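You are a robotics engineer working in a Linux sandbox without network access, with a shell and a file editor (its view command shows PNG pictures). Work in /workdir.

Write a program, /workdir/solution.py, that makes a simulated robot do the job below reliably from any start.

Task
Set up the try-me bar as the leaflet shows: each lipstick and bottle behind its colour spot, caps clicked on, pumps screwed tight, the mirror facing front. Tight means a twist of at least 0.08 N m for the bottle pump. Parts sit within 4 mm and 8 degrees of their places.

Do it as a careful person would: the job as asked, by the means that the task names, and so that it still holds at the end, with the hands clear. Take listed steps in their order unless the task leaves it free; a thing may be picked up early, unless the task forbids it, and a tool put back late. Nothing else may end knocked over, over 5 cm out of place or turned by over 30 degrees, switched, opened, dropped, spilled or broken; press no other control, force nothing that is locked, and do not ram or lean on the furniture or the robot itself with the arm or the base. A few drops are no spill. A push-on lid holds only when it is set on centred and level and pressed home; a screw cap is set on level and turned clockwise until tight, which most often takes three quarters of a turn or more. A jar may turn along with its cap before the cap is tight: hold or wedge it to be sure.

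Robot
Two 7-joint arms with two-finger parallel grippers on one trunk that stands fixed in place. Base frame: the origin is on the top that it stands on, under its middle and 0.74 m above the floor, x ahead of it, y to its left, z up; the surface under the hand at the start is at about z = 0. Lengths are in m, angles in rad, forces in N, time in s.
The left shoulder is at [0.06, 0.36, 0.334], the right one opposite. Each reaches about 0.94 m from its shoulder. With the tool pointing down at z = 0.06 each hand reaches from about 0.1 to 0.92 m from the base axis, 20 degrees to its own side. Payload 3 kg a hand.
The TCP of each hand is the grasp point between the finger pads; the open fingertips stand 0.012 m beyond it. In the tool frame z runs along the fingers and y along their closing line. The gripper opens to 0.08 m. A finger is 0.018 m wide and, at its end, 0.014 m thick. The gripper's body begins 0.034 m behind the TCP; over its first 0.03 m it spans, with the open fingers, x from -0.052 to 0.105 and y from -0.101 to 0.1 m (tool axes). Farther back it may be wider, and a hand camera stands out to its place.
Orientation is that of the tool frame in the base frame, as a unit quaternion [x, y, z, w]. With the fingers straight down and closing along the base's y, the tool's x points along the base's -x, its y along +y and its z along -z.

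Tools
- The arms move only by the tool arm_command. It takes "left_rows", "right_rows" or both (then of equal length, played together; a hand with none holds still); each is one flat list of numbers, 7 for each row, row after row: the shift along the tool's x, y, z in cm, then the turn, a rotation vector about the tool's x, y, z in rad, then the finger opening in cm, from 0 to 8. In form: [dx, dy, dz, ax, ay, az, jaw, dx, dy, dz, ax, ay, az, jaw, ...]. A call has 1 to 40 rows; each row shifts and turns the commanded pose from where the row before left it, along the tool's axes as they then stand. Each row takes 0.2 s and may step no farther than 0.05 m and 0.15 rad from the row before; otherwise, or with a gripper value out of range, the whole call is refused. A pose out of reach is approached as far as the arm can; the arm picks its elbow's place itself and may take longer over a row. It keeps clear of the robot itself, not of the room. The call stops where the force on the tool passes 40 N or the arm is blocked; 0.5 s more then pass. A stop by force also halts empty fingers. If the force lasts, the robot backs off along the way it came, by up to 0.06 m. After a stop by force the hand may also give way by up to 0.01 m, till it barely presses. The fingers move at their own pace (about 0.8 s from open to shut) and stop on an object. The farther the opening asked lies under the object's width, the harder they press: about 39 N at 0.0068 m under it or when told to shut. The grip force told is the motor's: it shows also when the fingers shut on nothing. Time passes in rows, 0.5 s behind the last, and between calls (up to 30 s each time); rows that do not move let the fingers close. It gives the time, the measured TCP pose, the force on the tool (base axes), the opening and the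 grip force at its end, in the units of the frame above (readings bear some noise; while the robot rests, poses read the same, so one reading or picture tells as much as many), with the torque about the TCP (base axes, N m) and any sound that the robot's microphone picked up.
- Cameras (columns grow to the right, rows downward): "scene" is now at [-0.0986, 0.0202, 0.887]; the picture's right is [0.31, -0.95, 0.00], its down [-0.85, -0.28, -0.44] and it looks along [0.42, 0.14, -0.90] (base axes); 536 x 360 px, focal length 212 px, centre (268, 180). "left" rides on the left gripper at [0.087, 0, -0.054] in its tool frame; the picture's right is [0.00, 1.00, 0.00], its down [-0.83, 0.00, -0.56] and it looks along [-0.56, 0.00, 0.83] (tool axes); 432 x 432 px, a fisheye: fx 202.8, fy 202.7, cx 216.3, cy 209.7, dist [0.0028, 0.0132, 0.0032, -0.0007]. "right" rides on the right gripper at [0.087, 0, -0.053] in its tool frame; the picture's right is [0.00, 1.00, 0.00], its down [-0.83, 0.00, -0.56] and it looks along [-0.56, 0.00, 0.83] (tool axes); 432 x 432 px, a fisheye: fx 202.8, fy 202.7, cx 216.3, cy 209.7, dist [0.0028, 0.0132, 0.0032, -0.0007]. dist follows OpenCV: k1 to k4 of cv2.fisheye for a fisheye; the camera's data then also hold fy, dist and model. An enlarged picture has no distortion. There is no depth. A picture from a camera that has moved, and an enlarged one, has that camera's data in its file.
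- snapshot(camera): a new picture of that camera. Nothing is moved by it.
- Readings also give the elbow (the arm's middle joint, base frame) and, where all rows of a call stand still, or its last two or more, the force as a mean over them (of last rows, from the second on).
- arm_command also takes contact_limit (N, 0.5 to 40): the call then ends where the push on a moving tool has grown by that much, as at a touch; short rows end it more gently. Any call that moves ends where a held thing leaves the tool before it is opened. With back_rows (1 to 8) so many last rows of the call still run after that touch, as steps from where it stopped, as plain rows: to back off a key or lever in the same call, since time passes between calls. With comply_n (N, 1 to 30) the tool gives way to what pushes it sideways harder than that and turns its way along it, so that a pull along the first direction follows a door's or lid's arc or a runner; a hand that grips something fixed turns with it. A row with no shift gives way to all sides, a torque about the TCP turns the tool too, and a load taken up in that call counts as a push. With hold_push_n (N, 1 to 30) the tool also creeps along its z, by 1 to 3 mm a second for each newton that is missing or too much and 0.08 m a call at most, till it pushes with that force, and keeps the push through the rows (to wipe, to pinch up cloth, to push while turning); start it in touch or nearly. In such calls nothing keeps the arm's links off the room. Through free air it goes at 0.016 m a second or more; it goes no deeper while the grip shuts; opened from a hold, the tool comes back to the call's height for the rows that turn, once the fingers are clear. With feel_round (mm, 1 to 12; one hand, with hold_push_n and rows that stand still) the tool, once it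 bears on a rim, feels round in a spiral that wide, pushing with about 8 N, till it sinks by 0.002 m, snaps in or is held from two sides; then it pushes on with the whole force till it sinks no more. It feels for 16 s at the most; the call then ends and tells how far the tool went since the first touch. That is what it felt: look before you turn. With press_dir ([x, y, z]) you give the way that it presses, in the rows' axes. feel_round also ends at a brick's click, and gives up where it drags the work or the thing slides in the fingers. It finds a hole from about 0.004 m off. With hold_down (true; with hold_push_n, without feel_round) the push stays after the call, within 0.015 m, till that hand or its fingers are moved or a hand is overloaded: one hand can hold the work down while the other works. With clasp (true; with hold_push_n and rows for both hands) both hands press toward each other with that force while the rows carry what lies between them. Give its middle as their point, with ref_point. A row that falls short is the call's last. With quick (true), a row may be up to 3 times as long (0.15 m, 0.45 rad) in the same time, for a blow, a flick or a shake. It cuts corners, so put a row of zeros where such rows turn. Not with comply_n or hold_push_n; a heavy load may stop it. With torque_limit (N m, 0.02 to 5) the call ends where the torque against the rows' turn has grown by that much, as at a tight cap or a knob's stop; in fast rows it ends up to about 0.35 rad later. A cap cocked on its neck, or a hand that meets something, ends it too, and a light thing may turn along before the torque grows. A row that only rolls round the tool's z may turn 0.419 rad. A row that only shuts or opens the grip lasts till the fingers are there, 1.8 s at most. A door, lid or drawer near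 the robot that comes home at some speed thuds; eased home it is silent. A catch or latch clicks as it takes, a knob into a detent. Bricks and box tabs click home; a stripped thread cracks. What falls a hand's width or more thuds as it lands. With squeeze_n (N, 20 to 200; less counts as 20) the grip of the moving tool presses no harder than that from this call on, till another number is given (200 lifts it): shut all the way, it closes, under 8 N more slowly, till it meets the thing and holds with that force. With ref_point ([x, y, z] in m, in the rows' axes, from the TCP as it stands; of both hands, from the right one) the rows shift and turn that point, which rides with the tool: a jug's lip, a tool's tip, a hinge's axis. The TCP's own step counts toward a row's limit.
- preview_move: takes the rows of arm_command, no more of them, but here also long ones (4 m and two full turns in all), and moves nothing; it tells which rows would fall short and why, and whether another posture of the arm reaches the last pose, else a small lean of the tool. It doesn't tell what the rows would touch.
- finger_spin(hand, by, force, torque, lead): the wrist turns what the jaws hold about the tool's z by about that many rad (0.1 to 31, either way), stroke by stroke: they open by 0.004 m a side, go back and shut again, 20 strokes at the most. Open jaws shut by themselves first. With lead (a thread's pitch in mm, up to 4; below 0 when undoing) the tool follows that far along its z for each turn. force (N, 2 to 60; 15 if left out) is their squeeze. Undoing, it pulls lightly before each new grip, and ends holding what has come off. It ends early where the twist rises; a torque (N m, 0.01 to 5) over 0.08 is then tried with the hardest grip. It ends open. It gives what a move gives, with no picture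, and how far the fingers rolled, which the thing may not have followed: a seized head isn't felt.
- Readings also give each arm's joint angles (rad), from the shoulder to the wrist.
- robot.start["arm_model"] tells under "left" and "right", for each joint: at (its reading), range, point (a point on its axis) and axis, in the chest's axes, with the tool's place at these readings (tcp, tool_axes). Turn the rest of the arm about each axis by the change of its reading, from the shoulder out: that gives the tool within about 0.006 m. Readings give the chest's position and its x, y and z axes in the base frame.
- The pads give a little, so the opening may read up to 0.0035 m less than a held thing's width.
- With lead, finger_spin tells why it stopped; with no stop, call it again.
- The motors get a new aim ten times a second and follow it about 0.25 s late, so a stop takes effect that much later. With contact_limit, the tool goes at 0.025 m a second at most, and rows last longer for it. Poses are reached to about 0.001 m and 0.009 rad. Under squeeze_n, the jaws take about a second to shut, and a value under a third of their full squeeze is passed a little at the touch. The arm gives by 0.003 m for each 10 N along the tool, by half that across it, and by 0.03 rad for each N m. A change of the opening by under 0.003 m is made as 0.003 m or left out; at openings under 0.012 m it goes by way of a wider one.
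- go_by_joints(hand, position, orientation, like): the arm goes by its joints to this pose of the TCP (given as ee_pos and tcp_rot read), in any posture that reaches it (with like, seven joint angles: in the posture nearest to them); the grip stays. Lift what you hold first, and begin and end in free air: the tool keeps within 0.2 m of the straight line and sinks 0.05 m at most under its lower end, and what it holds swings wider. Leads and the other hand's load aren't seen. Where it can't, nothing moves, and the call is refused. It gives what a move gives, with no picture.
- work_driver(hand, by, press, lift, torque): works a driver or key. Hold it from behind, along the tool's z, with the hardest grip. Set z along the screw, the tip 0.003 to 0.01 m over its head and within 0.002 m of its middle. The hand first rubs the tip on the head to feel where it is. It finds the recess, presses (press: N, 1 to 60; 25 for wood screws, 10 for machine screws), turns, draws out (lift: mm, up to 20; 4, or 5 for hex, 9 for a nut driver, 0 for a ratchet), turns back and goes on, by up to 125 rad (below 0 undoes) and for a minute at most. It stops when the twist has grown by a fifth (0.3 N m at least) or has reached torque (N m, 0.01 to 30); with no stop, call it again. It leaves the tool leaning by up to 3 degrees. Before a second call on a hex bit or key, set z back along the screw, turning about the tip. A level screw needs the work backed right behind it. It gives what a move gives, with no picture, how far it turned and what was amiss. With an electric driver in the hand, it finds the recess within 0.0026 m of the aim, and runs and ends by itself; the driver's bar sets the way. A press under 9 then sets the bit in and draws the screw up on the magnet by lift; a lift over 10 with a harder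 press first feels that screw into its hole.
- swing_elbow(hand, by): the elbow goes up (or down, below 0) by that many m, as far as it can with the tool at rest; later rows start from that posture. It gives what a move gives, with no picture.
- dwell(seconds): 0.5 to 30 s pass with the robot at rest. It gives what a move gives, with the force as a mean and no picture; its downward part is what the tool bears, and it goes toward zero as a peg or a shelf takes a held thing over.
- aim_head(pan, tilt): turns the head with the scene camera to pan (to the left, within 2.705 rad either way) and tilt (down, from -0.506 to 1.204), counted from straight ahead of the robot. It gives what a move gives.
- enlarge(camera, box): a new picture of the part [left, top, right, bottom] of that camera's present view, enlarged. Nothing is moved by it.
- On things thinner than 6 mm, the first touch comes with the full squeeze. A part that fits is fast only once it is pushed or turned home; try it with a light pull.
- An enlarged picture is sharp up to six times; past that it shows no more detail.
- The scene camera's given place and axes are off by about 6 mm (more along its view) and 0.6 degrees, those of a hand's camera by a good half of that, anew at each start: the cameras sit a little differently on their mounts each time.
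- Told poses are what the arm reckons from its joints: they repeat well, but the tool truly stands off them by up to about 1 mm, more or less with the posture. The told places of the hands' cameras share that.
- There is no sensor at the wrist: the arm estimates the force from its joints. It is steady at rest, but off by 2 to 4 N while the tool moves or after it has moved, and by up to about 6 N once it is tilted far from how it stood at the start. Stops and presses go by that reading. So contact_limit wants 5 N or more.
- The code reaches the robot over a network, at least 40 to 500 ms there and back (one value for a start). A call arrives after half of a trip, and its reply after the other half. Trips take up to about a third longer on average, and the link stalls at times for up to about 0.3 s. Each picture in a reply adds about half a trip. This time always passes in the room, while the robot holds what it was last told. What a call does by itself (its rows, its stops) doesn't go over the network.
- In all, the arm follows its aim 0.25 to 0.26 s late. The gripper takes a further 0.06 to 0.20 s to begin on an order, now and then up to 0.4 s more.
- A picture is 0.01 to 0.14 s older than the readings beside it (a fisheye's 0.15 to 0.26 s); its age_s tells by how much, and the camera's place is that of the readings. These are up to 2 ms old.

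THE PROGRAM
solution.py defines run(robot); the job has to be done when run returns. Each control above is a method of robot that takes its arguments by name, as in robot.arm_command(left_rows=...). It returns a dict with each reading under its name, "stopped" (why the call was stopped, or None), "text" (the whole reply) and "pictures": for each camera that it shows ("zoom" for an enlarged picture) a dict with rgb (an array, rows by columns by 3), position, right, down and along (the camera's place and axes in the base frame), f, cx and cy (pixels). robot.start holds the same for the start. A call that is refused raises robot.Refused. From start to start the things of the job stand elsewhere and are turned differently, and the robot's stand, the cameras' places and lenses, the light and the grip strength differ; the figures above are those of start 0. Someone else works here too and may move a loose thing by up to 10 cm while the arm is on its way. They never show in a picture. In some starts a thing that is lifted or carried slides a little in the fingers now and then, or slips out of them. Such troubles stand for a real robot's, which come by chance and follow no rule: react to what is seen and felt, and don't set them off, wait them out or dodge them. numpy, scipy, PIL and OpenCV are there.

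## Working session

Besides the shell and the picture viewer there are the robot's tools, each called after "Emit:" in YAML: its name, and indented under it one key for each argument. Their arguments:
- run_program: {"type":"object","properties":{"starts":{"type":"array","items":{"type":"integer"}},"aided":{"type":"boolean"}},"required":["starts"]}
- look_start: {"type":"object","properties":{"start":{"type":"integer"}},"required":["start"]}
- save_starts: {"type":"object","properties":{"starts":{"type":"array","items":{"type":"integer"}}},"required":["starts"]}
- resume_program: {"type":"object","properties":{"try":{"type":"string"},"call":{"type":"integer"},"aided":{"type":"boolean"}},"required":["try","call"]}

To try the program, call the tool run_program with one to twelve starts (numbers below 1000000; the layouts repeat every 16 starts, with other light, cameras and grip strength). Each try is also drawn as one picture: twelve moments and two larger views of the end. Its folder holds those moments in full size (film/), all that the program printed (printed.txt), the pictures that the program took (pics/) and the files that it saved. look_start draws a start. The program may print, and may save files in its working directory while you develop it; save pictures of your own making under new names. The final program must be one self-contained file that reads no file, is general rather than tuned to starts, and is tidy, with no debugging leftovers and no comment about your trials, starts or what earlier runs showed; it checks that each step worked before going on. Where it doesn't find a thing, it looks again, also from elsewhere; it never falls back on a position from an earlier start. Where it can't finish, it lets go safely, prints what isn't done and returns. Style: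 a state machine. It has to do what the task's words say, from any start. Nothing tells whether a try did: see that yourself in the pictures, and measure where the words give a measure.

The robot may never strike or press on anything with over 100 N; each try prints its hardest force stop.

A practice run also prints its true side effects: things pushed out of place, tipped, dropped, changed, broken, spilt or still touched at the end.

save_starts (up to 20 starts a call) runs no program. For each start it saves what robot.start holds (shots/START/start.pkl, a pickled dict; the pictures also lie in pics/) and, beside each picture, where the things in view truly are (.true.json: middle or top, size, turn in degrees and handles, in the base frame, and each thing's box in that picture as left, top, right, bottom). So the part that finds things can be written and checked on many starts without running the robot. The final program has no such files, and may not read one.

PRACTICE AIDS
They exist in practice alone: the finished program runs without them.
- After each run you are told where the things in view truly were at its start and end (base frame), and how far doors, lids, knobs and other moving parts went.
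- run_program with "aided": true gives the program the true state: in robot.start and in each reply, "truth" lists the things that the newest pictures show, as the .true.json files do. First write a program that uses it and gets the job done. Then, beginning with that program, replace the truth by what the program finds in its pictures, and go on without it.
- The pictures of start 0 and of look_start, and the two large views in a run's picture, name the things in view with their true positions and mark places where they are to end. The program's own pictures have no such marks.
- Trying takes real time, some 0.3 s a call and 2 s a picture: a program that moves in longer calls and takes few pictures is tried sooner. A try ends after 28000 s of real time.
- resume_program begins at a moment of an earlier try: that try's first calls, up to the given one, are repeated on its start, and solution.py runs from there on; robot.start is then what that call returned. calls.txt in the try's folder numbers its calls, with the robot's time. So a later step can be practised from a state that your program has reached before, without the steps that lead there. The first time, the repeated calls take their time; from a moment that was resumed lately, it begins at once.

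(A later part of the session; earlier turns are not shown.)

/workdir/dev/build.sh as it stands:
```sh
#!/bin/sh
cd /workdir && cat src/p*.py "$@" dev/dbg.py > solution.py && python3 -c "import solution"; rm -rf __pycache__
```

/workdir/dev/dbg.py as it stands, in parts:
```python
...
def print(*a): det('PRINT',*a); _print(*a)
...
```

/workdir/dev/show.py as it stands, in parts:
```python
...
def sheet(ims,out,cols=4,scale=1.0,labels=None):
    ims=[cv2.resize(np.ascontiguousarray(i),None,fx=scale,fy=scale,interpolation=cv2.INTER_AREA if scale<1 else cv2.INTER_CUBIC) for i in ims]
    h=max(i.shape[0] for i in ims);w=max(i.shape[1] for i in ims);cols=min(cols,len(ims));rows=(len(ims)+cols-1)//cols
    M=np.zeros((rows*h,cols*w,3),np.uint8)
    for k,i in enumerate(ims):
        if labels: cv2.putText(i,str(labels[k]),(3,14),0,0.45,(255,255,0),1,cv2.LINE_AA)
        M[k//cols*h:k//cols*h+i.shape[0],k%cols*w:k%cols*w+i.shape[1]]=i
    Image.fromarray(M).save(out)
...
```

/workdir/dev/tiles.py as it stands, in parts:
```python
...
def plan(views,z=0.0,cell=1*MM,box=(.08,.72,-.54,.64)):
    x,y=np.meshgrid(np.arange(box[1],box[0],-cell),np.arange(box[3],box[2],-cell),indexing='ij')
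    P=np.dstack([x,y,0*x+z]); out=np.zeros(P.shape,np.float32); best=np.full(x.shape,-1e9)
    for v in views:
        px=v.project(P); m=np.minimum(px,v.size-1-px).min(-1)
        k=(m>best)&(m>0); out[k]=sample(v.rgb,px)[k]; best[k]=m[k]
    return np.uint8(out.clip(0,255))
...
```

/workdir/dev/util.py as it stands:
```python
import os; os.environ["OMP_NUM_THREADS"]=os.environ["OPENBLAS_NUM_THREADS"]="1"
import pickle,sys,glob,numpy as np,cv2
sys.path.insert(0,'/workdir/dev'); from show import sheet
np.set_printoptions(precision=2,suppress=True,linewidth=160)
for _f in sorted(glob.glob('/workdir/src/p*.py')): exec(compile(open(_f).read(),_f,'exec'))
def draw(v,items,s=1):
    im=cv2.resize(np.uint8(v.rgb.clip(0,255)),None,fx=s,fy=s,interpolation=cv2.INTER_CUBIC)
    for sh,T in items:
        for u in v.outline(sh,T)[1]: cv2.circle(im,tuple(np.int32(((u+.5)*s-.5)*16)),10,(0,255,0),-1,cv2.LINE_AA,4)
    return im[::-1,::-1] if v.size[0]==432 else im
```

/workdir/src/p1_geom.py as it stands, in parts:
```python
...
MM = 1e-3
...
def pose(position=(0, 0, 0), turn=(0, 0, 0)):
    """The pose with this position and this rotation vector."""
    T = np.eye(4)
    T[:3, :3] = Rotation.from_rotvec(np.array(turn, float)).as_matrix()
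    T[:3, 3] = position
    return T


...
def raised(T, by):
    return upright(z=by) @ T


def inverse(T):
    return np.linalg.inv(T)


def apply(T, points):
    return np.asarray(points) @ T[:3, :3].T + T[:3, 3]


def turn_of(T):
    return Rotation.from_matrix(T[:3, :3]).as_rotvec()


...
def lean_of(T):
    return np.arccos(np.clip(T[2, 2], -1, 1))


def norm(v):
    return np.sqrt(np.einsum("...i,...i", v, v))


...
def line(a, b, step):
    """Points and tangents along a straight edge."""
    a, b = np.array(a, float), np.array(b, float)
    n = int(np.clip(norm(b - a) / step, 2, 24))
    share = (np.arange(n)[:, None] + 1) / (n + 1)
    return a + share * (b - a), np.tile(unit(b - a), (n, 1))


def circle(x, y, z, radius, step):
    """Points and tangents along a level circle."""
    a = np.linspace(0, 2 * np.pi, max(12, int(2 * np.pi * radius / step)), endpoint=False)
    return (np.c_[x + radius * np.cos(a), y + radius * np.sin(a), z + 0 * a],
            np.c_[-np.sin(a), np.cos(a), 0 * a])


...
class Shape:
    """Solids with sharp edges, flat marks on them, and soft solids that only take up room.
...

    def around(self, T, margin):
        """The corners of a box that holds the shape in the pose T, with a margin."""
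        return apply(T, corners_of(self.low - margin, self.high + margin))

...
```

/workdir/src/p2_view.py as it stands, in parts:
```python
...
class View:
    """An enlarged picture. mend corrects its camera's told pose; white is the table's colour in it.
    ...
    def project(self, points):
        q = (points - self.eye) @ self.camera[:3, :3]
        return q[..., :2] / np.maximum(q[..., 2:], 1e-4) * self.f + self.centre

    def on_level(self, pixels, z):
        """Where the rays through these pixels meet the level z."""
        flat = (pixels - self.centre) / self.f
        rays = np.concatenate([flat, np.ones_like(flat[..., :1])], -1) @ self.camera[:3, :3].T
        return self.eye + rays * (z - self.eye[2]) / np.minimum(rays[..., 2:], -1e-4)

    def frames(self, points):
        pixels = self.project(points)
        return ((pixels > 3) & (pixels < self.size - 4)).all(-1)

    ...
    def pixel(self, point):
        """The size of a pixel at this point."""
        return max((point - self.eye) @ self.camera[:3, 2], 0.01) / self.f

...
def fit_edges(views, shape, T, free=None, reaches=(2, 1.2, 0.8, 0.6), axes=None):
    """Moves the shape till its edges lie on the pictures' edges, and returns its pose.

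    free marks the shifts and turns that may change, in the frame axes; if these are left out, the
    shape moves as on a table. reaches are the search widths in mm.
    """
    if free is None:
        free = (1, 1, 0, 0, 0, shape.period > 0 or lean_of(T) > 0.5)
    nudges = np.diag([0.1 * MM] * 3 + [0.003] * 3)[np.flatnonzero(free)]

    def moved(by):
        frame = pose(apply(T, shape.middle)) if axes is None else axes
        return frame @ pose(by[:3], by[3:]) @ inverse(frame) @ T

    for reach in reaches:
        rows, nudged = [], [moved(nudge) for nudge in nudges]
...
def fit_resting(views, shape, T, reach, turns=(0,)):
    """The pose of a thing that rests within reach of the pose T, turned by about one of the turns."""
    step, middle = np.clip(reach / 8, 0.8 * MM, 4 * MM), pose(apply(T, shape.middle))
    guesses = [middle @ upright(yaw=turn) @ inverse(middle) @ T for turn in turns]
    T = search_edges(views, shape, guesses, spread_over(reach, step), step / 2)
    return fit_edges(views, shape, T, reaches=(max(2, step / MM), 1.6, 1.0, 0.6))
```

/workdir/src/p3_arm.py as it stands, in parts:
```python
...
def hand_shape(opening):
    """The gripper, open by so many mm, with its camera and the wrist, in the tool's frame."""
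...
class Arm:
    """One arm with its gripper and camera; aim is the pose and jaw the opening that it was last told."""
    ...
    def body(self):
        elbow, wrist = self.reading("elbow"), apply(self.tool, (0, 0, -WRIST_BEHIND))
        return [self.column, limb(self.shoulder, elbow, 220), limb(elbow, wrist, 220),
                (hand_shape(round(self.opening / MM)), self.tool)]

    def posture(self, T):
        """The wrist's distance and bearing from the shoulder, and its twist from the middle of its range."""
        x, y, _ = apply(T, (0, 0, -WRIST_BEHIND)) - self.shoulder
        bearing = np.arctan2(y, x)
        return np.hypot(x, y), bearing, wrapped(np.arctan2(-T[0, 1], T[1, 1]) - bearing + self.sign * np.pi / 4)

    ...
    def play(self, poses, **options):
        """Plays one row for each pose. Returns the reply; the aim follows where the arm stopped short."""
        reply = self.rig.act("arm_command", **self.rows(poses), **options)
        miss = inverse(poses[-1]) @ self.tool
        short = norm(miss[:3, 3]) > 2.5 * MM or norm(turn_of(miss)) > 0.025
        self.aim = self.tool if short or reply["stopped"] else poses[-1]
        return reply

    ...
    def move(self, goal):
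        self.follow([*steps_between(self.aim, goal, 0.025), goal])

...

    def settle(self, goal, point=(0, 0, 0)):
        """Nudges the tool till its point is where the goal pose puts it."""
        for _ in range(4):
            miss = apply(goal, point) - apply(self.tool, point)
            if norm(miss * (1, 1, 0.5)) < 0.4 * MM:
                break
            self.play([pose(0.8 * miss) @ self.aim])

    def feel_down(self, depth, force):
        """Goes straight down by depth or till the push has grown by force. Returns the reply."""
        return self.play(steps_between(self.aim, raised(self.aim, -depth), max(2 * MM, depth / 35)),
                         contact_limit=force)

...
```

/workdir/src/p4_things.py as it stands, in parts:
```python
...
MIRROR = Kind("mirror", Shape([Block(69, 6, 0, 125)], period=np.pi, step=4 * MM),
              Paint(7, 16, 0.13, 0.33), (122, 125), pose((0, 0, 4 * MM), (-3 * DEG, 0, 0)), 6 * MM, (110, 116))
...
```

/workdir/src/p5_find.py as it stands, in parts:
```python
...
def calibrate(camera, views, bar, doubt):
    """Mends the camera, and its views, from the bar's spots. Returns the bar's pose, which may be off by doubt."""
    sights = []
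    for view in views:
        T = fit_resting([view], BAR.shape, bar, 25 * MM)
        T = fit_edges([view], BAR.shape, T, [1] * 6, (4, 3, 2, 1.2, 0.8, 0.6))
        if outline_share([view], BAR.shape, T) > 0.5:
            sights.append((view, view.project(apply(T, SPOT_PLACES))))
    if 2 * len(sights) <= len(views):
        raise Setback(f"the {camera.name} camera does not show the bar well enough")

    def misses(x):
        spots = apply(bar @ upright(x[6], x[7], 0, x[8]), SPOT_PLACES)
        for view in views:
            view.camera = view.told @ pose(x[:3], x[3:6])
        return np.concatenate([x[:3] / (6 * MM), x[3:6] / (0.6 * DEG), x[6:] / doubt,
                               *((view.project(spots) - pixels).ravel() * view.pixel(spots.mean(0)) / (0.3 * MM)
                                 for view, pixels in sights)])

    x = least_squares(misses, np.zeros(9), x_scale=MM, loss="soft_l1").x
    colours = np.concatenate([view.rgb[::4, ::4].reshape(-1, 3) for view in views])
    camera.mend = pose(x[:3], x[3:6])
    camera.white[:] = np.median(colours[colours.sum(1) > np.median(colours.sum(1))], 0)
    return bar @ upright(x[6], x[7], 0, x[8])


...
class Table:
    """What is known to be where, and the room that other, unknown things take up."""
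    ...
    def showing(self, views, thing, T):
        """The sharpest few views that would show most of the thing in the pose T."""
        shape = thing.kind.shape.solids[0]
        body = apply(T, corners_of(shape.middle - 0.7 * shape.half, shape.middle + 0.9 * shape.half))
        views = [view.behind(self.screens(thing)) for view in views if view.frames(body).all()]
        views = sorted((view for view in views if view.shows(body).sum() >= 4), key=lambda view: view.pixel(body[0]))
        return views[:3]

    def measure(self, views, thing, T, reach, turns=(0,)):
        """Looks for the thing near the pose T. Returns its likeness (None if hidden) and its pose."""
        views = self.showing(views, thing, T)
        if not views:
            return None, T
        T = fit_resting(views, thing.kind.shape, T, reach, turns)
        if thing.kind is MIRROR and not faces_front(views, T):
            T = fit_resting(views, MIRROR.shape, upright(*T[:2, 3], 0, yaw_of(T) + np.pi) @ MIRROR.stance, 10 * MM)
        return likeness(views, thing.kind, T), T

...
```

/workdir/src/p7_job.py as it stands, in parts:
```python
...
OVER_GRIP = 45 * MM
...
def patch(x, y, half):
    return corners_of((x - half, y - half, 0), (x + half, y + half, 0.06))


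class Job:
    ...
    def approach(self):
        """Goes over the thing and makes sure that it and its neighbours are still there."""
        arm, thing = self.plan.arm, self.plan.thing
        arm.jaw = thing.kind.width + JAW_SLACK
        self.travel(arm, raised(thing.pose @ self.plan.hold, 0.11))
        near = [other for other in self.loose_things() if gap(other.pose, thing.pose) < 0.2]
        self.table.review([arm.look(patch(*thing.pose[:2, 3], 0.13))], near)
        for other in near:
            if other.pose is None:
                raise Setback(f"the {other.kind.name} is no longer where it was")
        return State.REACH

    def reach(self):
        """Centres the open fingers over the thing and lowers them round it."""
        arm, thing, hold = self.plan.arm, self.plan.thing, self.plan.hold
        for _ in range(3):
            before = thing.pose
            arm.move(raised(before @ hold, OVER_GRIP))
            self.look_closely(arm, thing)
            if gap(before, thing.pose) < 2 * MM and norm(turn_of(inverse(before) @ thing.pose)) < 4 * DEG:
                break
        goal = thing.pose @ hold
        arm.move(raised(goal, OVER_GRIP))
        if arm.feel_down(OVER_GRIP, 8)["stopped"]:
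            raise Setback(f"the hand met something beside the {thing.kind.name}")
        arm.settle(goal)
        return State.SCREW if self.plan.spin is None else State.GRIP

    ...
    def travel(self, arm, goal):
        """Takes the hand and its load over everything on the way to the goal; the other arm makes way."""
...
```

```bash
cd /workdir && grep -v "'by'" runs/014_start6/detail.txt | cut -c1-420
```

```text
survey t=122.1 clutter 13802 bar[381  72] lea[545 121] pec[ 437 -122] buf[ 437 -184] rub[482 340] cor[302 305] pet[355 326] plu[229 252] pum[ 353 -217] pum[ 356 -185] pum[ 350 -248] mir[390 484] mir[390 483] swa[ 557 -184] cap[192 102] cap[238  27] cap[216 175] cap[146  79]
== t=122.1 pecan bottle->pecan bottle left cost 1.5 h55 tilt0 at [ 437. -122.] cpu 0.2
  close#26 reach like 1.20 [-0.  -0.3  0. ][ 0.  -0.  -0.4]
    t=153.0 l {'contact': 8} p=[ 436.8 -122.6   53.6] F=[0.7, 0.9, -0.3] o=49.9/0.1  
  close#27 grip like 0.99 [-0.4 -0.2  0. ][-0.   0.   0.6]
      true-nominal [ 1.1  0.3 -1.3] tilt 0 nominal tilt 0.0
  load#28 share 0.74 [-0.6 -0.8 -0.5][0. 0. 0.]
  bar#29 share 0.80 [ 0.5  0.3 -0.1][ 0.   0.  -0.2]
      true-nominal [ 0.6  0.9 -0.6] tilt 0 nominal tilt 0.0
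  load#30 share 0.70 [-0.7 -0.6 -0.6][0. 0. 0.]
  bar#31 share 0.78 [0.6 0.1 0.2][ 0.   0.  -0.1]
    t=166.2 l {'contact': 6} p=[411.5 126.   82.6] F=[0.2, 0.7, -0.8] o=35.7/42.8 TOUCH 
    t=169.2 l {'contact': 9} p=[411.5 126.   64.7] F=[0.8, 1.3, 1.1] o=35.7/42.8 TOUCH 
  close#32 inspect like 1.15 [ 0.2 -0.9  0. ][-0.   0.   0.3]
== t=178.1 buff bottle->buff bottle right cost 8.6 h55 tilt0 at [ 438. -185.] cpu 0.1
  close#34 reach like 1.21 [-0.3  0.  -0. ][-0. -0.  0.]
    t=194.9 r {'contact': 8} p=[ 437.  -184.8   51.8] F=[2.7, -0.5, 1.7] o=49.9/0.1  
  close#35 grip like 1.05 [0.4 0.4 0. ][ 0.  0. -0.]
      true-nominal [ 0.4 -0.  -0.7] tilt 0 nominal tilt 0.2
  load#36 share 0.85 [ 0.6  0.6 -0.9][-0. -0. -0.]
  bar#37 share 0.62 [-0.8 -1.7 -0.6][0.  0.  0.3]
      true-nominal [ 1.1 -0.6 -0.6] tilt 0 nominal tilt 0.2
  load#38 share 0.76 [ 1.2  0.4 -0.5][-0. -0.  0.]
  bar#39 share 0.55 [ 0.4 -0.4 -0.2][ 0.   0.  -0.1]
    t=214.3 r {'contact': 6} p=[397.5 192.   64.3] F=[0.6, -1.2, -0.3] o=35.7/42.8 TOUCH 
  close#40 inspect like 1.18 [ 0.7 -0.2  0. ][-0.  -0.   0.1]
== t=225.2 pump->pump of the buff bottle left cost 7.5 h14 tilt0 at [ 357. -185.] cpu 0.2
    review#41 pump 0.50 2.2
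  close#42 reach like 1.20 [ 1.3  0.6 -0. ][-0. -0. -6.]
  close#43 reach like 1.18 [ 0.1 -0.1  0. ][-0. -0.  0.]
    t=242.7 l {'contact': 8} p=[ 357.4 -185.4   68.6] F=[0.8, 1.0, 1.5] o=38.6/0.1  
  close#44 grip like 0.89 [-0.8 -0.1  0. ][0. 0. 0.]
      true-nominal [-0.4 -0.1 -0.2] tilt 1 nominal tilt 0.4
  load#45 share 0.67 [-0.6 -0.7  0.1][-0.  0. -0.]
  bar#46 share 0.76 [ 0.7  0.4 -0.6][ 0.   0.  -0.1]
      true-nominal [-0.3  0.1 -0.7] tilt 1 nominal tilt 0.3
  load#47 share 0.64 [-0.6 -0.6  0.2][-0.  0.  0.]
  bar#48 share 0.78 [ 0.9  0.1 -0.7][ 0.   0.  -0.1]
    t=262.8 l {'contact': 6} p=[397.3 190.2  97.4] F=[-0.7, 2.1, 0.5] o=24.6/43.1 TOUCH 
    t=264.6 l {'contact': 9} p=[396.9 190.5  92.7] F=[-0.2, 1.2, 1.6] o=24.6/43.0 TOUCH 
  close#49 inspect like 1.16 [ 0.3 -0.9  0. ][-0.  0. -0.]
== t=267.2 pump->pump of the buff bottle left cost 4.4 h14 tilt0 at [397. 190.] cpu 0.2
    review#50 ruby lipstick 0.41 0.9
    review#50 coral lipstick 0.26 7.1
    review#50 petal lipstick 0.47 0.7
    review#50 cap 0.50 0.8
PRINT approach: the coral lipstick is no longer where it was
survey t=324.2 clutter 13802 bar[381  72] lea[545 121] pec[411 125] buf[397 190] rub[482 341] cor[301 305] pet[354 327] plu[228 252] pum[ 353 -217] pum[397 189] pum[ 350 -249] mir[390 484] mir[391 483] swa[ 556 -183] cap[192 101] cap[237  28] cap[215 176] cap[144  79]
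== t=324.2 pump->pump of the buff bottle left cost 4.4 h14 tilt0 at [397. 190.] cpu 0.2
    review#64 cap 0.49 1.4
  close#65 reach like 1.17 [ 0.5 -0.3 -0. ][ 0. -0.  6.]
  close#66 reach like 1.08 [ 0.3  0.  -0. ][ 0.  0. -0.]
    t=342.7 l {'contact': 8} p=[397.3 189.4  91.4] F=[0.5, -0.3, 0.8] o=38.6/0.2  
  close#67 inspect like 1.06 [ 0.1  0.2 -0. ][0. 0. 6.]
== t=481.6 pump->pump of the pecan bottle left cost 7.9 h15 tilt0 at [ 351. -249.] cpu 0.1
  close#69 reach like 1.12 [-0.4 -0.5  0. ][ 0. -0. -0.]
    t=494.5 l {'contact': 8} p=[ 349.6 -248.4   69.1] F=[0.8, 0.4, 1.1] o=39.1/0.1  
  close#70 grip like 0.89 [-0.8  0.5  0. ][ 0.  0. -0.]
      true-nominal [-0.   0.6  0.2] tilt 0 nominal tilt 0.1
  load#71 share 0.64 [-1.1 -0.9  0.9][-0. -0. -0.]
  bar#72 share 0.72 [ 0.7 -0.  -0. ][ 0.   0.  -0.1]
      true-nominal [ 0.  -0.3 -0.1] tilt 0 nominal tilt 0.2
  load#73 share 0.65 [-0.9 -0.7  1. ][-0. -0. -0.]
  bar#74 share 0.70 [0.5 0.2 0. ][ 0.   0.  -0.1]
    t=513.6 l {'contact': 6} p=[411.1 126.4  93.1] F=[-1.3, 1.2, -0.3] o=24.6/43.0 TOUCH 
  close#75 inspect like 1.02 [ 0.4 -0.6  0. ][ 0. -0. -6.]
== t=516.2 pump->pump of the pecan bottle left cost 3.9 h14 tilt0 at [411. 126.] cpu 0.2
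  close#77 reach like 1.15 [ 0.7  0.1 -0. ][-0.  0. -6.]
  close#78 reach like 1.15 [-0.2 -0.6 -0. ][-0.  0. -6.]
  close#79 reach like 1.17 [-0.2  0.2  0. ][-0.  0.  0.]
    t=531.5 l {'contact': 8} p=[409.9 126.1  91.2] F=[0.9, 1.7, 1.2] o=38.6/0.2  
  close#80 inspect like 1.06 [0.3 0.6 0. ][-0.  0.  6.]
== t=676.7 swab pot->swab pot right cost 0.4 h51 tilt0 at [ 556. -184.] cpu 0.3
  close#82 reach like 0.93 [ 0.6  0.1 -0. ][-0.  0.  0.]
    t=690.9 r {'contact': 8} p=[ 556.4 -183.4   50.6] F=[2.0, 0.0, -0.8] o=49.7/0.0  
  close#83 grip like 0.99 [-0.7  0.5  0. ][-0. -0. -6.]
      true-nominal [ 1.  -0.3  0.1] tilt 0 nominal tilt 0.2
  load#84 share 0.76 [-0.3 -0.   0.3][-0.  0. -0.]
  bar#85 share 0.70 [-0.6 -0.4 -0.3][ 0.   0.  -0.1]
      true-nominal [ 0.2 -0.5  0.2] tilt 0 nominal tilt 0.2
  load#86 share 0.75 [-0.2 -0.1  0.3][-0.  0. -0.]
  bar#87 share 0.69 [-0.7 -0.5 -0.2][ 0.   0.  -0.1]
    t=706.4 r {'contact': 6} p=[444.6 -27.8  63.4] F=[1.6, -0.2, 1.9] o=35.0/43.2 TOUCH 
  close#88 inspect like 0.83 [ 0.2  0.2 -0. ][ 0. -0.  6.]
== t=716.0 mirror->mirror left cost 2.2 h110 tilt0 at [390. 484.] cpu 0.1
    review#89 ruby lipstick 0.49 3.9
    review#89 mirror 0.58 12.7
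  close#90 reach like 0.58 [-1.  -0.7  0. ][0.  0.  0.6]
    t=735.1 l {'contact': 8} p=[396.2 486.3 114. ] F=[0.1, 0.4, 0.3] o=20.0/0.0  
  close#91 grip like 1.00 [ 2.5 -0.4  0. ][-0.  -0.  -0.1]
PRINT carry: the left arm did not get there (out of reach)
PRINT Not done: mirror, ruby lipstick, coral lipstick, petal lipstick, plum lipstick, cap of the ruby lipstick, cap of the coral lipstick, cap of the petal lipstick, cap of the plum lipstick
```

```bash
cd /workdir && cat > dev/log.py <<'E'
from util import *
KINDS=[t.kind for t in Table().things]
def load(run):
    L=pickle.load(open(glob.glob(f'/workdir/runs/{run}/log.pkl')[0],'rb')); return L
def view_of(e,screens=True):
    v=View(dict(e['pic'],rgb=cv2.imdecode(e['pic']['rgb'],1)),e['mend'],e['white'])
    if 'tool' in e: v.screens=[(Shape(hand_shape(round(e['opening']/MM)).drawn),e['tool'])]
    return v
def items(e):
    it=[(k.shape,T) for k,T in zip(KINDS,e['things']) if T is not None]
    if e['in_hand'] is not None and 'tool' in e: it.append((KINDS[e['thing']].shape,e['tool']@e['in_hand']))
    return it
if __name__=='__main__':
    ims=[];lab=[]
    for spec in sys.argv[1].split(';'):
        run,ix=spec.split(':'); L=load(run)
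        for i in eval(ix,{'L':L,'tag':lambda t:[i for i,e in enumerate(L) if t in e['tag']]}):
            ims.append(draw(view_of(L[i]),items(L[i]) if len(sys.argv)<5 else [],float(sys.argv[3]))); lab.append(f"{i} {L[i]['tag']}")
    sheet(ims,'/workdir/v/a.png',int(sys.argv[2]),1,lab)
E
python3 dev/log.py "014_start6:[50,89,90,91]" 4 1; tail -5 runs/014_start6/calls.txt; python3 - <<'E'
import sys; sys.path.insert(0,'dev')
from log import *
L=load('014_start6'); e=L[91]; print(e['readings']); print(e['tool'])
E
```

```text
334 737.6 s arm_command
335 738.4 s arm_command
336 739.8 s arm_command
337 739.9 s enlarge
338 742.2 s arm_command
{'left_ee_pos': [0.3972, 0.4863, 0.1139], 'left_tcp_rot': [0.875, -0.484, 0.012, -0.022], 'left_force': [-0.4, 0.7, 0.1], 'left_mean force': [-0.3, 0.77, 0.31], 'left_wrist_torque': [-0.19, -0.18, 0.12], 'left_opening': 0.0057, 'left_gripper_force': 43.3, 'left_joint angles': [0.986, -1.066, -1.614, 2.751, -1.454, 1.068, -3.585], 'left_elbow': [-0.0251, 0.6379, 0.4839], 'right_ee_pos': [0.3601, -0.6397, 0.3994], 'right_tcp_rot': [0.294, 0.956, 0.003, 0.001], 'right_force': [1.9, 0.1, -0.5], 'right_mean force': [1.79, 0.13, -0.67], 'right_wrist_torque': [-0.06, 0.06, 0.05], 'right_opening': 0.0451, 'right_gripper_force': 0.1, 'right_joint angles': [-0.291, -0.506, -0.394, 2.361, -0.19, 1.258, 0.016], 'right_elbow': [-0.0321, -0.3651, 0.647], "left joints allow a turn about the tool's z of": [0.0, -6.283]}
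[[ 0.53 -0.85  0.04  0.4 ]
 [-0.85 -0.53  0.03  0.49]
 [-0.   -0.05 -1.    0.11]
 [ 0.    0.    0.    1.  ]]
```

View /workdir/v/a.png

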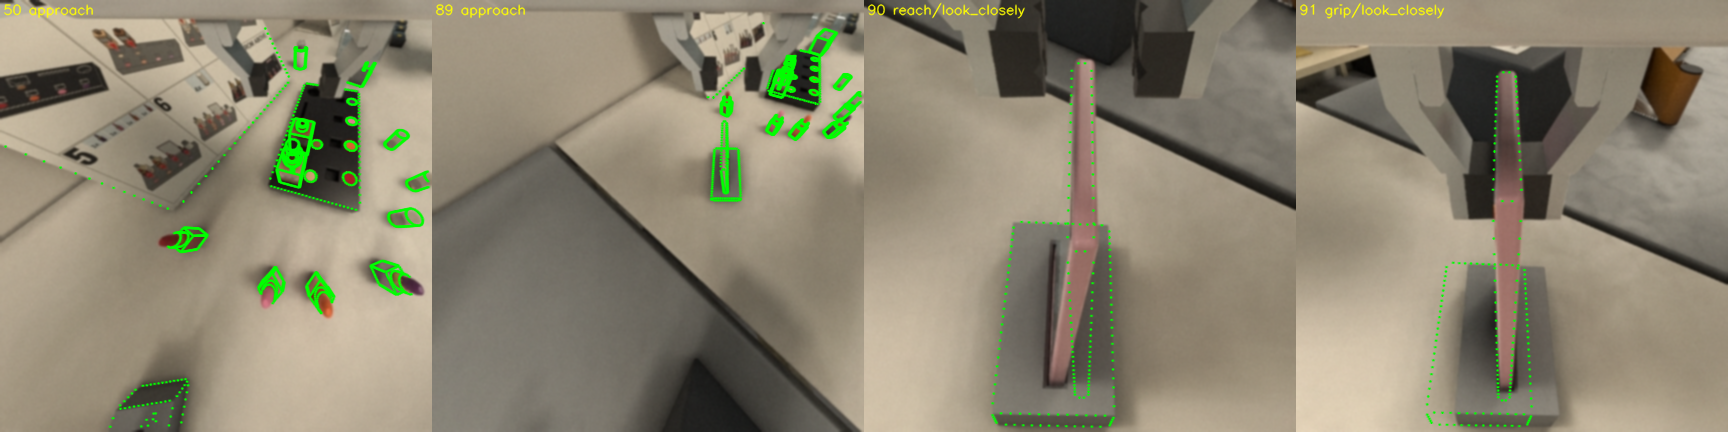

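```bash
cd /workdir && python3 - <<'E'
import sys; sys.path.insert(0,'dev')
from log import *
L=load('014_start6')
st=pickle.load(open('shots/0/start.pkl','rb'))
for h in ('left','right'): print(h,[j['range'] for j in st['arm_model'][h]['joints']] if 'joints' in st['arm_model'][h] else st['arm_model'][h])
last=None
for i,e in enumerate(L):
    for h in ('left',):
        q=np.array(e['readings'][h+'_joint angles'])
        if last is None or norm(q-last)>.5:
            a=Arm.__new__(Arm); a.sign=1; a.shoulder=np.array([.06,.36,.334])
            T=pose(e['readings'][h+'_ee_pos'],Rotation.from_quat(e['readings'][h+'_tcp_rot']).as_rotvec())
            print(i,e['tag'][:14],q,T[:3,3],np.array(a.posture(T)),np.array(e['readings'][h+'_elbow']))
        last=q
E
```

```text
left {'at': [-0.03578, -0.06405, -0.01134, 2.35986, -0.00209, 0.84963, -0.048], 'range': [[-2.86234, 2.86234], [-1.72788, 1.72788], [-2.86234, 2.86234], [0.10472, 3.03687], [-2.86234, 2.86234], [-0.57596, 3.12414], [-3.64774, 2.07694]], 'point': [[0.06, 0.36, 0.0], [0.06, 0.36, 0.0], [0.0398, 0.3593, 0.3154], [0.122, 0.3631, 0.3207], [0.4638, 0.3791, 0.1277], [0.4638, 0.3791, 0.1277], [0.5513, 0.3831, 0.0204]], 'axis': [[0.0, 0.0, -1.0], [-0.0357, 0.9994, 0.0], [0.0639, 0.0023, -0.998], [-0.0469, 0.9989, -0.0007], [-0.7476, -0.0346, 0.6632], [-0.0456, 0.999, 0.0008], [0.004, -0.0006, 1.0]], 'slides': [False, False, False, False, False, False, False], 'tcp': [0.5509, 0.3832, -0.0796], 'tool_axes': [[-1.0, 0.0025, 0.004], [0.0025, 1.0, 0.0006], [-0.004, 0.0006, -1.0]]}
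right {'at': [0.28763, 0.23614, 0.07069, 1.82963, -0.01745, 1.07704, 0.36634], 'range': [[-2.86234, 2.86234], [-1.72788, 1.72788], [-2.86234, 2.86234], [0.10472, 3.03687], [-2.86234, 2.86234], [-0.57596, 3.12414], [-3.64774, 2.07694]], 'point': [[0.06, -0.36, 0.0], [0.06, -0.36, 0.0], [0.1309, -0.339, 0.3073], [0.2059, -0.3108, 0.288], [0.5588, -0.1775, 0.1785], [0.5588, -0.1775, 0.1785], [0.6409, -0.146, 0.0715]], 'axis': [[0.0, 0.0, 1.0], [-0.2837, 0.9589, 0.0], [0.2243, 0.0663, 0.9723], [-0.3487, 0.9371, 0.0165], [0.8223, 0.3144, -0.4743], [-0.3565, 0.9343, 0.0011], [-0.0008, 0.0009, -1.0]], 'slides': [False, False, False, False, False, False, False], 'tcp': [0.6409, -0.1459, -0.0285], 'tool_axes': [[-1.0, 0.0018, 0.0008], [0.0018, 1.0, 0.0009], [-0.0008, 0.0009, -1.0]]}
0 calibrate [-0.33 -0.5  -0.36  2.36 -0.17  1.26  0.01] [0.36 0.64 0.4 ] [0.41 0.75 0.64] [-0.03  0.36  0.65]
2 calibrate/look [ 0.02 -0.38  0.5   2.59  0.23  0.89  0.87] [0.41 0.15 0.27] [ 0.41 -0.53  1.84] [0.01 0.32 0.65]
3 calibrate/look [ 0.14 -0.02  0.66  2.44  0.02  0.72  0.79] [0.39 0.01 0.21] [ 0.48 -0.8   1.59] [0.11 0.3  0.65]
4 calibrate/look [ 0.28 -0.29  0.34  2.76  0.15  0.66 -1.08] [0.38 0.14 0.2 ] [ 0.38 -0.6  -0.19] [0.04 0.34 0.66]
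5 calibrate/look [ 0.33 -0.07  0.53  2.25  0.04  0.95 -0.75] [ 0.4  -0.03  0.29] [ 0.51 -0.85  0.07] [0.09 0.3  0.65]
6 calibrate/look [ 0.45 -0.27  0.33  2.64  0.13  0.76 -1.94] [0.35 0.07 0.23] [ 0.41 -0.77 -1.06] [0.04 0.34 0.66]
7 calibrate/look [-0.77 -0.46  0.02  2.36  0.01  1.24 -0.16] [0.36 0.64 0.4 ] [0.41 0.75 0.63] [0.01 0.31 0.65]
13 survey/hand_vi [ 0.18 -0.66  0.65  2.64  0.43  1.1  -0.88] [0.3  0.08 0.31] [ 0.37 -0.86  0.26] [-0.09  0.34  0.62]
14 survey/hand_vi [-0.34 -0.53  0.84  2.48  0.44  1.07  0.2 ] [0.42 0.14 0.31] [ 0.42 -0.55  1.34] [-0.03  0.26  0.64]
15 survey/hand_vi [-0.65 -0.75  0.76  2.64  0.54  1.16  0.94] [0.42 0.3  0.31] [ 0.36 -0.16  2.17] [-0.04  0.21  0.61]
16 survey/hand_vi [-0.09 -0.56  0.14  2.68  0.09  1.03 -1.76] [0.42 0.34 0.31] [ 0.36 -0.06 -0.9 ] [-0.04  0.34  0.65]
17 survey/hand_vi [-0.3  -0.17 -0.21  2.32 -0.04  0.99 -2.08] [0.48 0.6  0.31] [ 0.48  0.52 -1.33] [0.08 0.38 0.66]
18 survey/hand_vi [-0.74 -0.47 -0.01  2.37 -0.01  1.24 -0.15] [0.36 0.64 0.4 ] [0.41 0.75 0.64] [0.01 0.31 0.65]
25 approach [ 0.24  0.52  0.71  1.96 -0.45  0.83 -0.23] [ 0.44 -0.12  0.16] [ 0.61 -0.91  0.26] [0.25 0.26 0.58]
28 seat/measure_l [ 0.09  0.12  0.47  2.66 -0.15  0.38  0.91] [0.41 0.13 0.11] [ 0.42 -0.59  1.59] [0.17 0.31 0.64]
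33 approach [-0.31 -0.5  -0.37  2.36 -0.19  1.26  0.01] [0.36 0.64 0.4 ] [0.41 0.74 0.64] [-0.03  0.36  0.65]
41 approach [ 0.74  0.42  0.36  1.94 -0.2   0.82 -0.99] [ 0.35 -0.18  0.18] [ 0.62 -1.08 -0.34] [0.19 0.2  0.59]
45 seat/measure_l [ 0.44 -0.18  0.03  2.79  0.02  0.54  0.66] [0.4  0.19 0.16] [ 0.38 -0.46  1.46] [0.08 0.35 0.66]
50 approach [ 0.6  -0.3  -0.14  2.77 -0.07  0.66 -0.58] [0.4  0.19 0.2 ] [ 0.38 -0.47  0.16] [0.05 0.38 0.66]
51 survey/hand_vi [ 0.7  -0.7   0.1   2.77  0.07  1.07 -0.11] [0.29 0.13 0.31] [ 0.32 -0.8   0.74] [-0.05  0.44  0.63]
52 survey/hand_vi [ 0.33 -0.21  0.27  2.35  0.06  0.99  1.1 ] [0.45 0.09 0.31] [ 0.47 -0.6   1.94] [0.07 0.34 0.66]
53 survey/hand_vi [-0.06 -0.38  0.11  2.52  0.05  0.99  1.78] [0.48 0.34 0.31] [ 0.42 -0.05  2.61] [0.02 0.35 0.66]
54 survey/hand_vi [ 0.47 -0.92 -0.43  2.85 -0.36  1.19 -0.86] [0.35 0.35 0.31] [ 0.29 -0.02 -0.39] [-0.11  0.48  0.58]
55 survey/hand_vi [ 0.33 -0.69 -0.94  2.51 -0.6   1.16 -1.27] [0.37 0.62 0.31] [ 0.41  0.7  -0.97] [-0.07  0.48  0.61]
64 approach [ 0.74 -0.3  -0.29  2.77 -0.14  0.66 -0.52] [0.4  0.19 0.2 ] [ 0.38 -0.47  0.16] [0.06 0.39 0.66]
67 inspect/look_c [ 0.31 -0.13  0.16  2.8   0.06  0.47 -1.35] [0.4  0.19 0.15] [ 0.38 -0.46 -0.53] [0.09 0.34 0.66]
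68 approach [ 0.79  0.58  0.39  1.69 -0.26  0.92 -0.13] [ 0.35 -0.25  0.18] [ 0.67 -1.12  0.5 ] [0.2  0.17 0.56]
71 seat/measure_l [ 0.48 -0.07  0.12  2.65  0.02  0.56  0.53] [0.41 0.13 0.17] [ 0.42 -0.59  1.32] [0.11 0.32 0.66]
76 approach [ 0.57 -0.17  0.02  2.64  0.01  0.66 -0.67] [0.41 0.13 0.2 ] [ 0.42 -0.59  0.12] [0.08 0.34 0.66]
80 inspect/look_c [ 0.2  -0.02  0.39  2.66  0.01  0.5  -1.02] [0.41 0.13 0.15] [ 0.42 -0.59 -0.22] [0.12 0.31 0.65]
81 approach [-0.63 -0.47 -0.11  2.37 -0.05  1.24 -0.11] [0.36 0.64 0.4 ] [0.41 0.75 0.63] [-0.    0.33  0.65]
89 approach [-0.15 -0.4  -0.23  2.78 -0.11  0.81 -1.29] [0.39 0.49 0.22] [ 0.37  0.37 -0.59] [0.01 0.37 0.66]
90 reach/look_clo [ 0.89 -1.03 -1.43  2.77 -1.28  1.1  -3.64] [0.4  0.49 0.16] [0.35 0.35 2.57] [-0.04  0.62  0.51]
```

```bash
cd /workdir && cat > dev/sub.py <<'E'
import glob
def sub(n, old, new, count=1):
    path=glob.glob(f'/workdir/src/p{n}*.py')[0] if isinstance(n,int) else n
    s=open(path).read(); assert old in s,(path,old); open(path,'w').write(s.replace(old,new,count))
def between(n,start,end,new):
    path=glob.glob(f'/workdir/src/p{n}*.py')[0] if isinstance(n,int) else n
    s=open(path).read(); i=s.index(start); j=s.index(end,i+1) if end else len(s); open(path,'w').write(s[:i]+new+s[j:])
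E
cd dev && python3 - <<'E'
from sub import *
sub(1,'step, 2, 24','step, 5, 24')
sub(1,'''    def around(''','''    def shows_yaw(self, T):
        return self.period > 0 or np.sin(lean_of(T)) > 0.5

    def around(''')
sub(2,'shape.period > 0 or lean_of(T) > 0.5','shape.shows_yaw(T)')
sub(2,'@ T for turn in turns]','@ T for turn in (turns if shape.shows_yaw(T) else [0])]')
between(3,'    def settle','    def feel_down','''    def settle(self, goal, point=(0, 0, 0)):
        """Moves to the goal, then nudges the tool till this point of it is where the goal puts it."""
        self.move(goal)
        for _ in range(4):
            miss = inverse(self.tool) @ goal
            if norm((apply(miss, point) - point) * (1, 1, 0.5)) < 0.4 * MM and norm(turn_of(miss)) < 0.01:
                break
            self.play([self.aim @ pose(0.8 * miss[:3, 3], 0.8 * turn_of(miss))])
        self.aim = goal

''')
sub(5,'''        if thing.kind is MIRROR and not faces_front''','''        if thing.kind is MIRROR and thing.pose is None and not faces_front''')
sub(5,'''for view in views if view.frames(body).all()]''','''for view in views
                 if view.frames(body).all() and view.pixel(body[0]) < 1.7 * MM]''')
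sub(7,'''        self.travel(arm, raised(thing.pose @ self.plan.hold, 0.11))
''','''        goal = thing.pose @ self.plan.hold
        self.travel(arm, raised(goal, 0.28 - goal[2, 3]))
''')
sub(7,"patch(*thing.pose[:2, 3], 0.13)","patch(*thing.pose[:2, 3], 0.11)")
sub(7,'''        arm.move(raised(goal, OVER_GRIP))
''','''        arm.settle(raised(goal, OVER_GRIP))
''')
sub(7,'''            arm.move(raised(before @ hold, OVER_GRIP))''','''            arm.move(raised(before @ hold, OVER_GRIP))''')
E
./build.sh; cat > cl.py <<'E'
from log import *
ims=[]
for run in sys.argv[1:]:
    L=load(run); c=np.load(glob.glob(f'/workdir/runs/{run}/clutter.npy')[0])
    i=[i for i,e in enumerate(L) if e['tag']=='survey' ][1]; v=view_of(L[i])
    print([round(view_of(e).pixel(view_of(e).on_level(view_of(e).size/2,0))/MM,2) for e in L[:i+2] if e['tag'].startswith(('survey','app'))])
    im=draw(v,items(L[min(i+1,len(L)-1)]))
    for p in c[np.argsort(c[:,2])]:
        u=v.project(p*(1,1,0)); cv2.circle(im,tuple(np.int32(u)),1,(int(min(255,p[2]*2000)),0,255-int(min(255,p[2]*2000))),-1)
    ims.append(im)
sheet(ims,'/workdir/v/a.png',1 if len(ims)<2 else 2,1 if len(ims)<2 else .6)
E
python3 cl.py 014_start6
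```

```text
[np.float64(1.0), np.float64(1.03), np.float64(1.04), np.float64(1.01), np.float64(1.02), np.float64(1.0), np.float64(1.03), np.float64(1.04), np.float64(1.0), np.float64(1.02), np.float64(1.93), np.float64(0.96), np.float64(0.98)]
```

View /workdir/v/a.png

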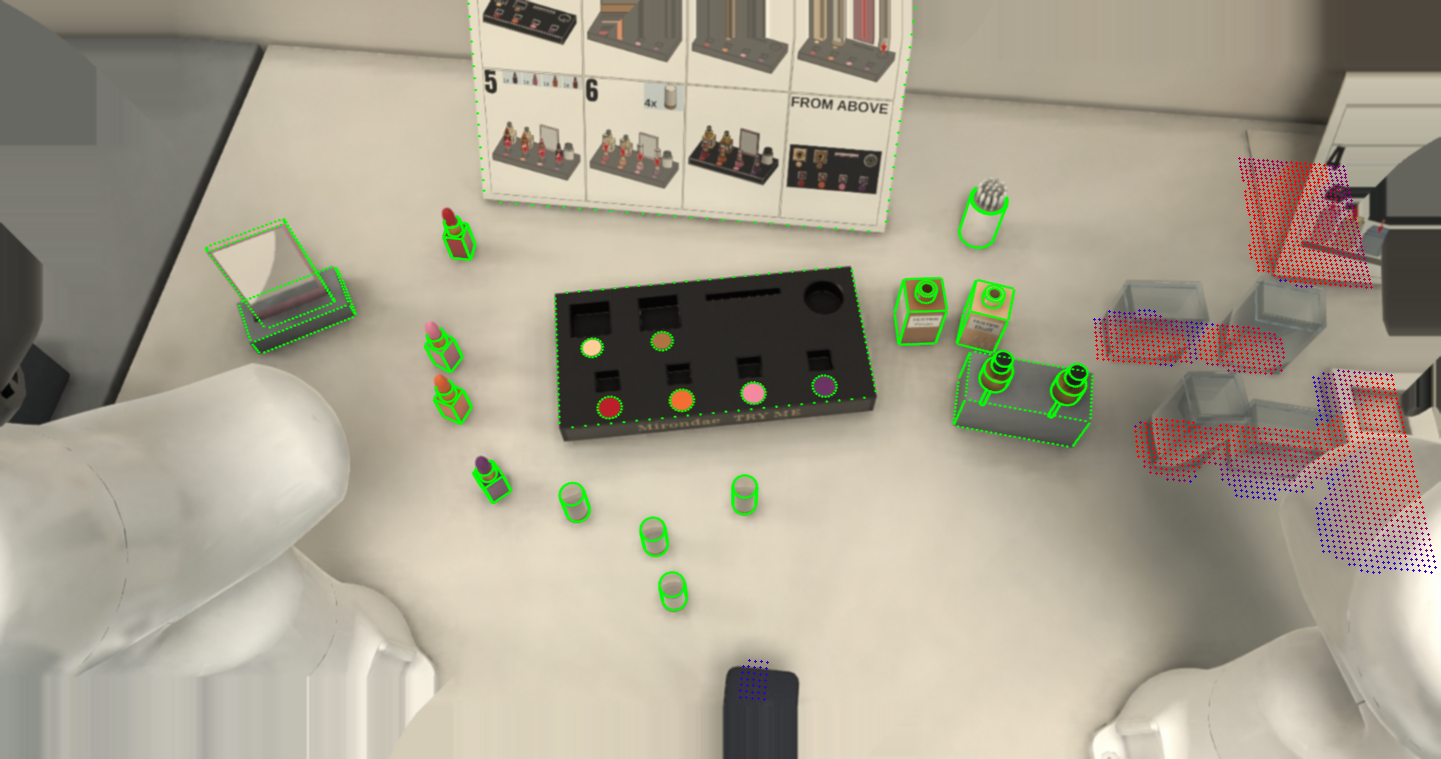

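Emit:
run_program:
  starts: [6,0,1]
  aided: true

```text
start 6: the program ran to its end; ended at 855 s after 426 calls; force stops 0; side effects: tb lip0 is still touched; picture: runs/015_start6/film.png
truly, at the start (base frame, m): try-me bar middle [0.382, 0.073, 0.016], turned -78.0 degrees; ruby tester lipstick middle [0.482, 0.341, 0.035], turned -90.0 degrees; coral tester lipstick middle [0.302, 0.306, 0.035], turned -103.0 degrees; petal tester lipstick middle [0.355, 0.327, 0.035], turned -107.0 degrees; plum tester lipstick middle [0.229, 0.253, 0.035], turned -43.0 degrees; buff tester bottle middle [0.438, -0.183, 0.037], turned -11.0 degrees; pecan tester bottle middle [0.437, -0.122, 0.037], turned -82.0 degrees; tester mirror middle [0.393, 0.485, 0.067], turned -57.0 degrees; swab pot middle [0.556, -0.183, 0.039], turned 88.0 degrees; lipstick cap middle [0.193, 0.102, 0.021], turned 28.0 degrees; lipstick cap middle [0.216, 0.177, 0.021], turned 35.0 degrees; lipstick cap middle [0.238, 0.028, 0.021], turned 73.0 degrees; lipstick cap middle [0.146, 0.08, 0.021], turned -89.0 degrees; bottle pump middle [0.357, -0.185, 0.052], turned -96.0 degrees; bottle pump middle [0.35, -0.248, 0.052], turned -96.0 degrees; try-me bar leaflet middle [0.642, 0.122, 0.133], turned -90.0 degrees
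truly, at the end (base frame, m): try-me bar middle [0.382, 0.073, 0.016], turned -78.0 degrees; ruby tester lipstick middle [0.334, 0.162, 0.086], turned 103.0 degrees; coral tester lipstick middle [0.302, 0.306, 0.035], turned -103.0 degrees; petal tester lipstick middle [0.362, 0.035, 0.051], turned -78.0 degrees; plum tester lipstick middle [0.229, 0.253, 0.035], turned -43.0 degrees; buff tester bottle middle [0.398, 0.191, 0.047], turned -76.0 degrees; pecan tester bottle middle [0.412, 0.127, 0.047], turned 12.0 degrees; tester mirror middle [0.441, 0.05, 0.073], turned -78.0 degrees; swab pot middle [0.444, -0.029, 0.051], turned 84.0 degrees; lipstick cap middle [0.193, 0.102, 0.021], turned 28.0 degrees; lipstick cap middle [0.216, 0.177, 0.021], turned 35.0 degrees; lipstick cap middle [0.238, 0.028, 0.021], turned 73.0 degrees; lipstick cap middle [0.146, 0.08, 0.021], turned -89.0 degrees; bottle pump middle [0.398, 0.191, 0.068], turned 45.0 degrees; bottle pump middle [0.412, 0.127, 0.068], turned 13.0 degrees; try-me bar leaflet middle [0.642, 0.122, 0.133], turned -90.0 degrees
approach: the petal lipstick is no longer where it was
seat: slid
Not done: ruby lipstick, coral lipstick, plum lipstick, cap of the ruby lipstick, cap of the coral lipstick, cap of the petal lipstick, cap of the plum lipstick

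start 0: the program ran to its end; ended at 927 s after 440 calls; force stops 0; side effects: none; picture: runs/015_start0/film.png
truly, at the start (base frame, m): try-me bar middle [0.369, 0.036, 0.016], turned -95.0 degrees; ruby tester lipstick middle [0.454, 0.269, 0.035], turned -114.0 degrees; coral tester lipstick middle [0.334, 0.216, 0.035], turned -17.0 degrees; petal tester lipstick middle [0.386, 0.258, 0.035], turned -124.0 degrees; plum tester lipstick middle [0.253, 0.235, 0.035], turned -99.0 degrees; buff tester bottle middle [0.543, -0.147, 0.037], turned -104.0 degrees; pecan tester bottle middle [0.318, -0.178, 0.037], turned 139.0 degrees; tester mirror middle [0.416, 0.469, 0.067], turned -95.0 degrees; swab pot middle [0.607, -0.157, 0.039], turned 51.0 degrees; bottle pump middle [0.185, -0.155, 0.052], turned -52.0 degrees; bottle pump middle [0.224, -0.206, 0.052], turned -52.0 degrees; mirror rest middle [0.413, 0.469, 0.011], turned -95.0 degrees; try-me bar leaflet middle [0.589, 0.127, 0.133], turned -90.0 degrees; broad security case middle [0.445, -0.39, 0.038], turned -86.0 degrees
truly, at the end (base frame, m): try-me bar middle [0.369, 0.036, 0.016], turned -95.0 degrees; ruby tester lipstick middle [0.454, 0.269, 0.035], turned -114.0 degrees; coral tester lipstick middle [0.334, 0.216, 0.035], turned -17.0 degrees; petal tester lipstick middle [0.386, 0.258, 0.035], turned -124.0 degrees; plum tester lipstick middle [0.332, -0.06, 0.051], turned 85.0 degrees; buff tester bottle middle [0.418, 0.145, 0.047], turned -4.0 degrees; pecan tester bottle middle [0.412, 0.079, 0.047], turned -95.0 degrees; tester mirror middle [0.418, -0.004, 0.073], turned -94.0 degrees; swab pot middle [0.4, -0.079, 0.051], turned 167.0 degrees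; lipstick cap middle [0.248, 0.11, 0.021], turned 140.0 degrees; lipstick cap middle [0.215, 0.054, 0.021], turned 85.0 degrees; lipstick cap middle [0.25, -0.031, 0.021], turned 82.0 degrees; lipstick cap middle [0.186, -0.031, 0.021], turned 84.0 degrees; bottle pump middle [0.418, 0.145, 0.068], turned 178.0 degrees; bottle pump middle [0.224, -0.206, 0.052], turned -52.0 degrees; try-me bar leaflet middle [0.589, 0.127, 0.133], turned -90.0 degrees
choose: the pump is not in sight, or not in reach
choose: the pump is not in sight, or not in reach
choose: the pump is not in sight, or not in reach
approach: the coral lipstick is no longer where it was
Not done: pump of the pecan bottle, ruby lipstick, coral lipstick, petal lipstick, cap of the ruby lipstick, cap of the coral lipstick, cap of the petal lipstick, cap of the plum lipstick

start 1: the program ran to its end; ended at 301 s after 156 calls; force stops 0; side effects: tb bottle0 is still touched; picture: runs/015_start1/film.png
truly, at the start (base frame, m): try-me bar middle [0.366, 0.098, 0.016], turned -84.0 degrees; ruby tester lipstick middle [0.382, 0.364, 0.035], turned -84.0 degrees; coral tester lipstick middle [0.287, 0.307, 0.035], turned -119.0 degrees; petal tester lipstick middle [0.391, 0.298, 0.035], turned -73.0 degrees; plum tester lipstick middle [0.259, 0.361, 0.035], turned -73.0 degrees; buff tester bottle middle [0.354, -0.248, 0.037], turned -114.0 degrees; pecan tester bottle middle [0.389, -0.18, 0.037], turned -83.0 degrees; tester mirror middle [0.315, 0.497, 0.067], turned -121.0 degrees; swab pot middle [0.514, -0.15, 0.039], turned 26.0 degrees; lipstick cap middle [0.182, 0.128, 0.021], turned 80.0 degrees; lipstick cap middle [0.204, 0.047, 0.021], turned 81.0 degrees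; lipstick cap middle [0.245, 0.03, 0.021], turned 93.0 degrees; lipstick cap middle [0.185, -0.014, 0.021], turned 86.0 degrees; bottle pump middle [0.203, -0.122, 0.052], turned -71.0 degrees; bottle pump middle [0.224, -0.182, 0.052], turned -71.0 degrees; try-me bar leaflet middle [0.595, 0.136, 0.133], turned -96.0 degrees
truly, at the end (base frame, m): try-me bar middle [0.366, 0.098, 0.016], turned -84.0 degrees; ruby tester lipstick middle [0.382, 0.364, 0.035], turned -84.0 degrees; coral tester lipstick middle [0.287, 0.307, 0.035], turned -119.0 degrees; petal tester lipstick middle [0.391, 0.298, 0.035], turned -73.0 degrees; plum tester lipstick middle [0.259, 0.361, 0.035], turned -73.0 degrees; buff tester bottle middle [0.392, 0.218, 0.069], turned -83.0 degrees; pecan tester bottle middle [0.401, 0.148, 0.047], turned -84.0 degrees; tester mirror middle [0.315, 0.497, 0.067], turned -121.0 degrees; swab pot middle [0.514, -0.15, 0.039], turned 26.0 degrees; lipstick cap middle [0.182, 0.128, 0.021], turned 80.0 degrees; lipstick cap middle [0.204, 0.047, 0.021], turned 81.0 degrees; lipstick cap middle [0.245, 0.03, 0.021], turned 93.0 degrees; lipstick cap middle [0.185, -0.014, 0.021], turned 86.0 degrees; bottle pump middle [0.203, -0.122, 0.052], turned -71.0 degrees; bottle pump middle [0.224, -0.182, 0.052], turned -71.0 degrees; try-me bar leaflet middle [0.595, 0.136, 0.133], turned -96.0 degrees
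seat: the buff bottle does not go down into its place
Not done: buff bottle, pump of the buff bottle, pump of the pecan bottle, swab pot, mirror, ruby lipstick, coral lipstick, petal lipstick, plum lipstick, cap of the ruby lipstick, cap of the coral lipstick, cap of the petal lipstick, cap of the plum lipstick
```

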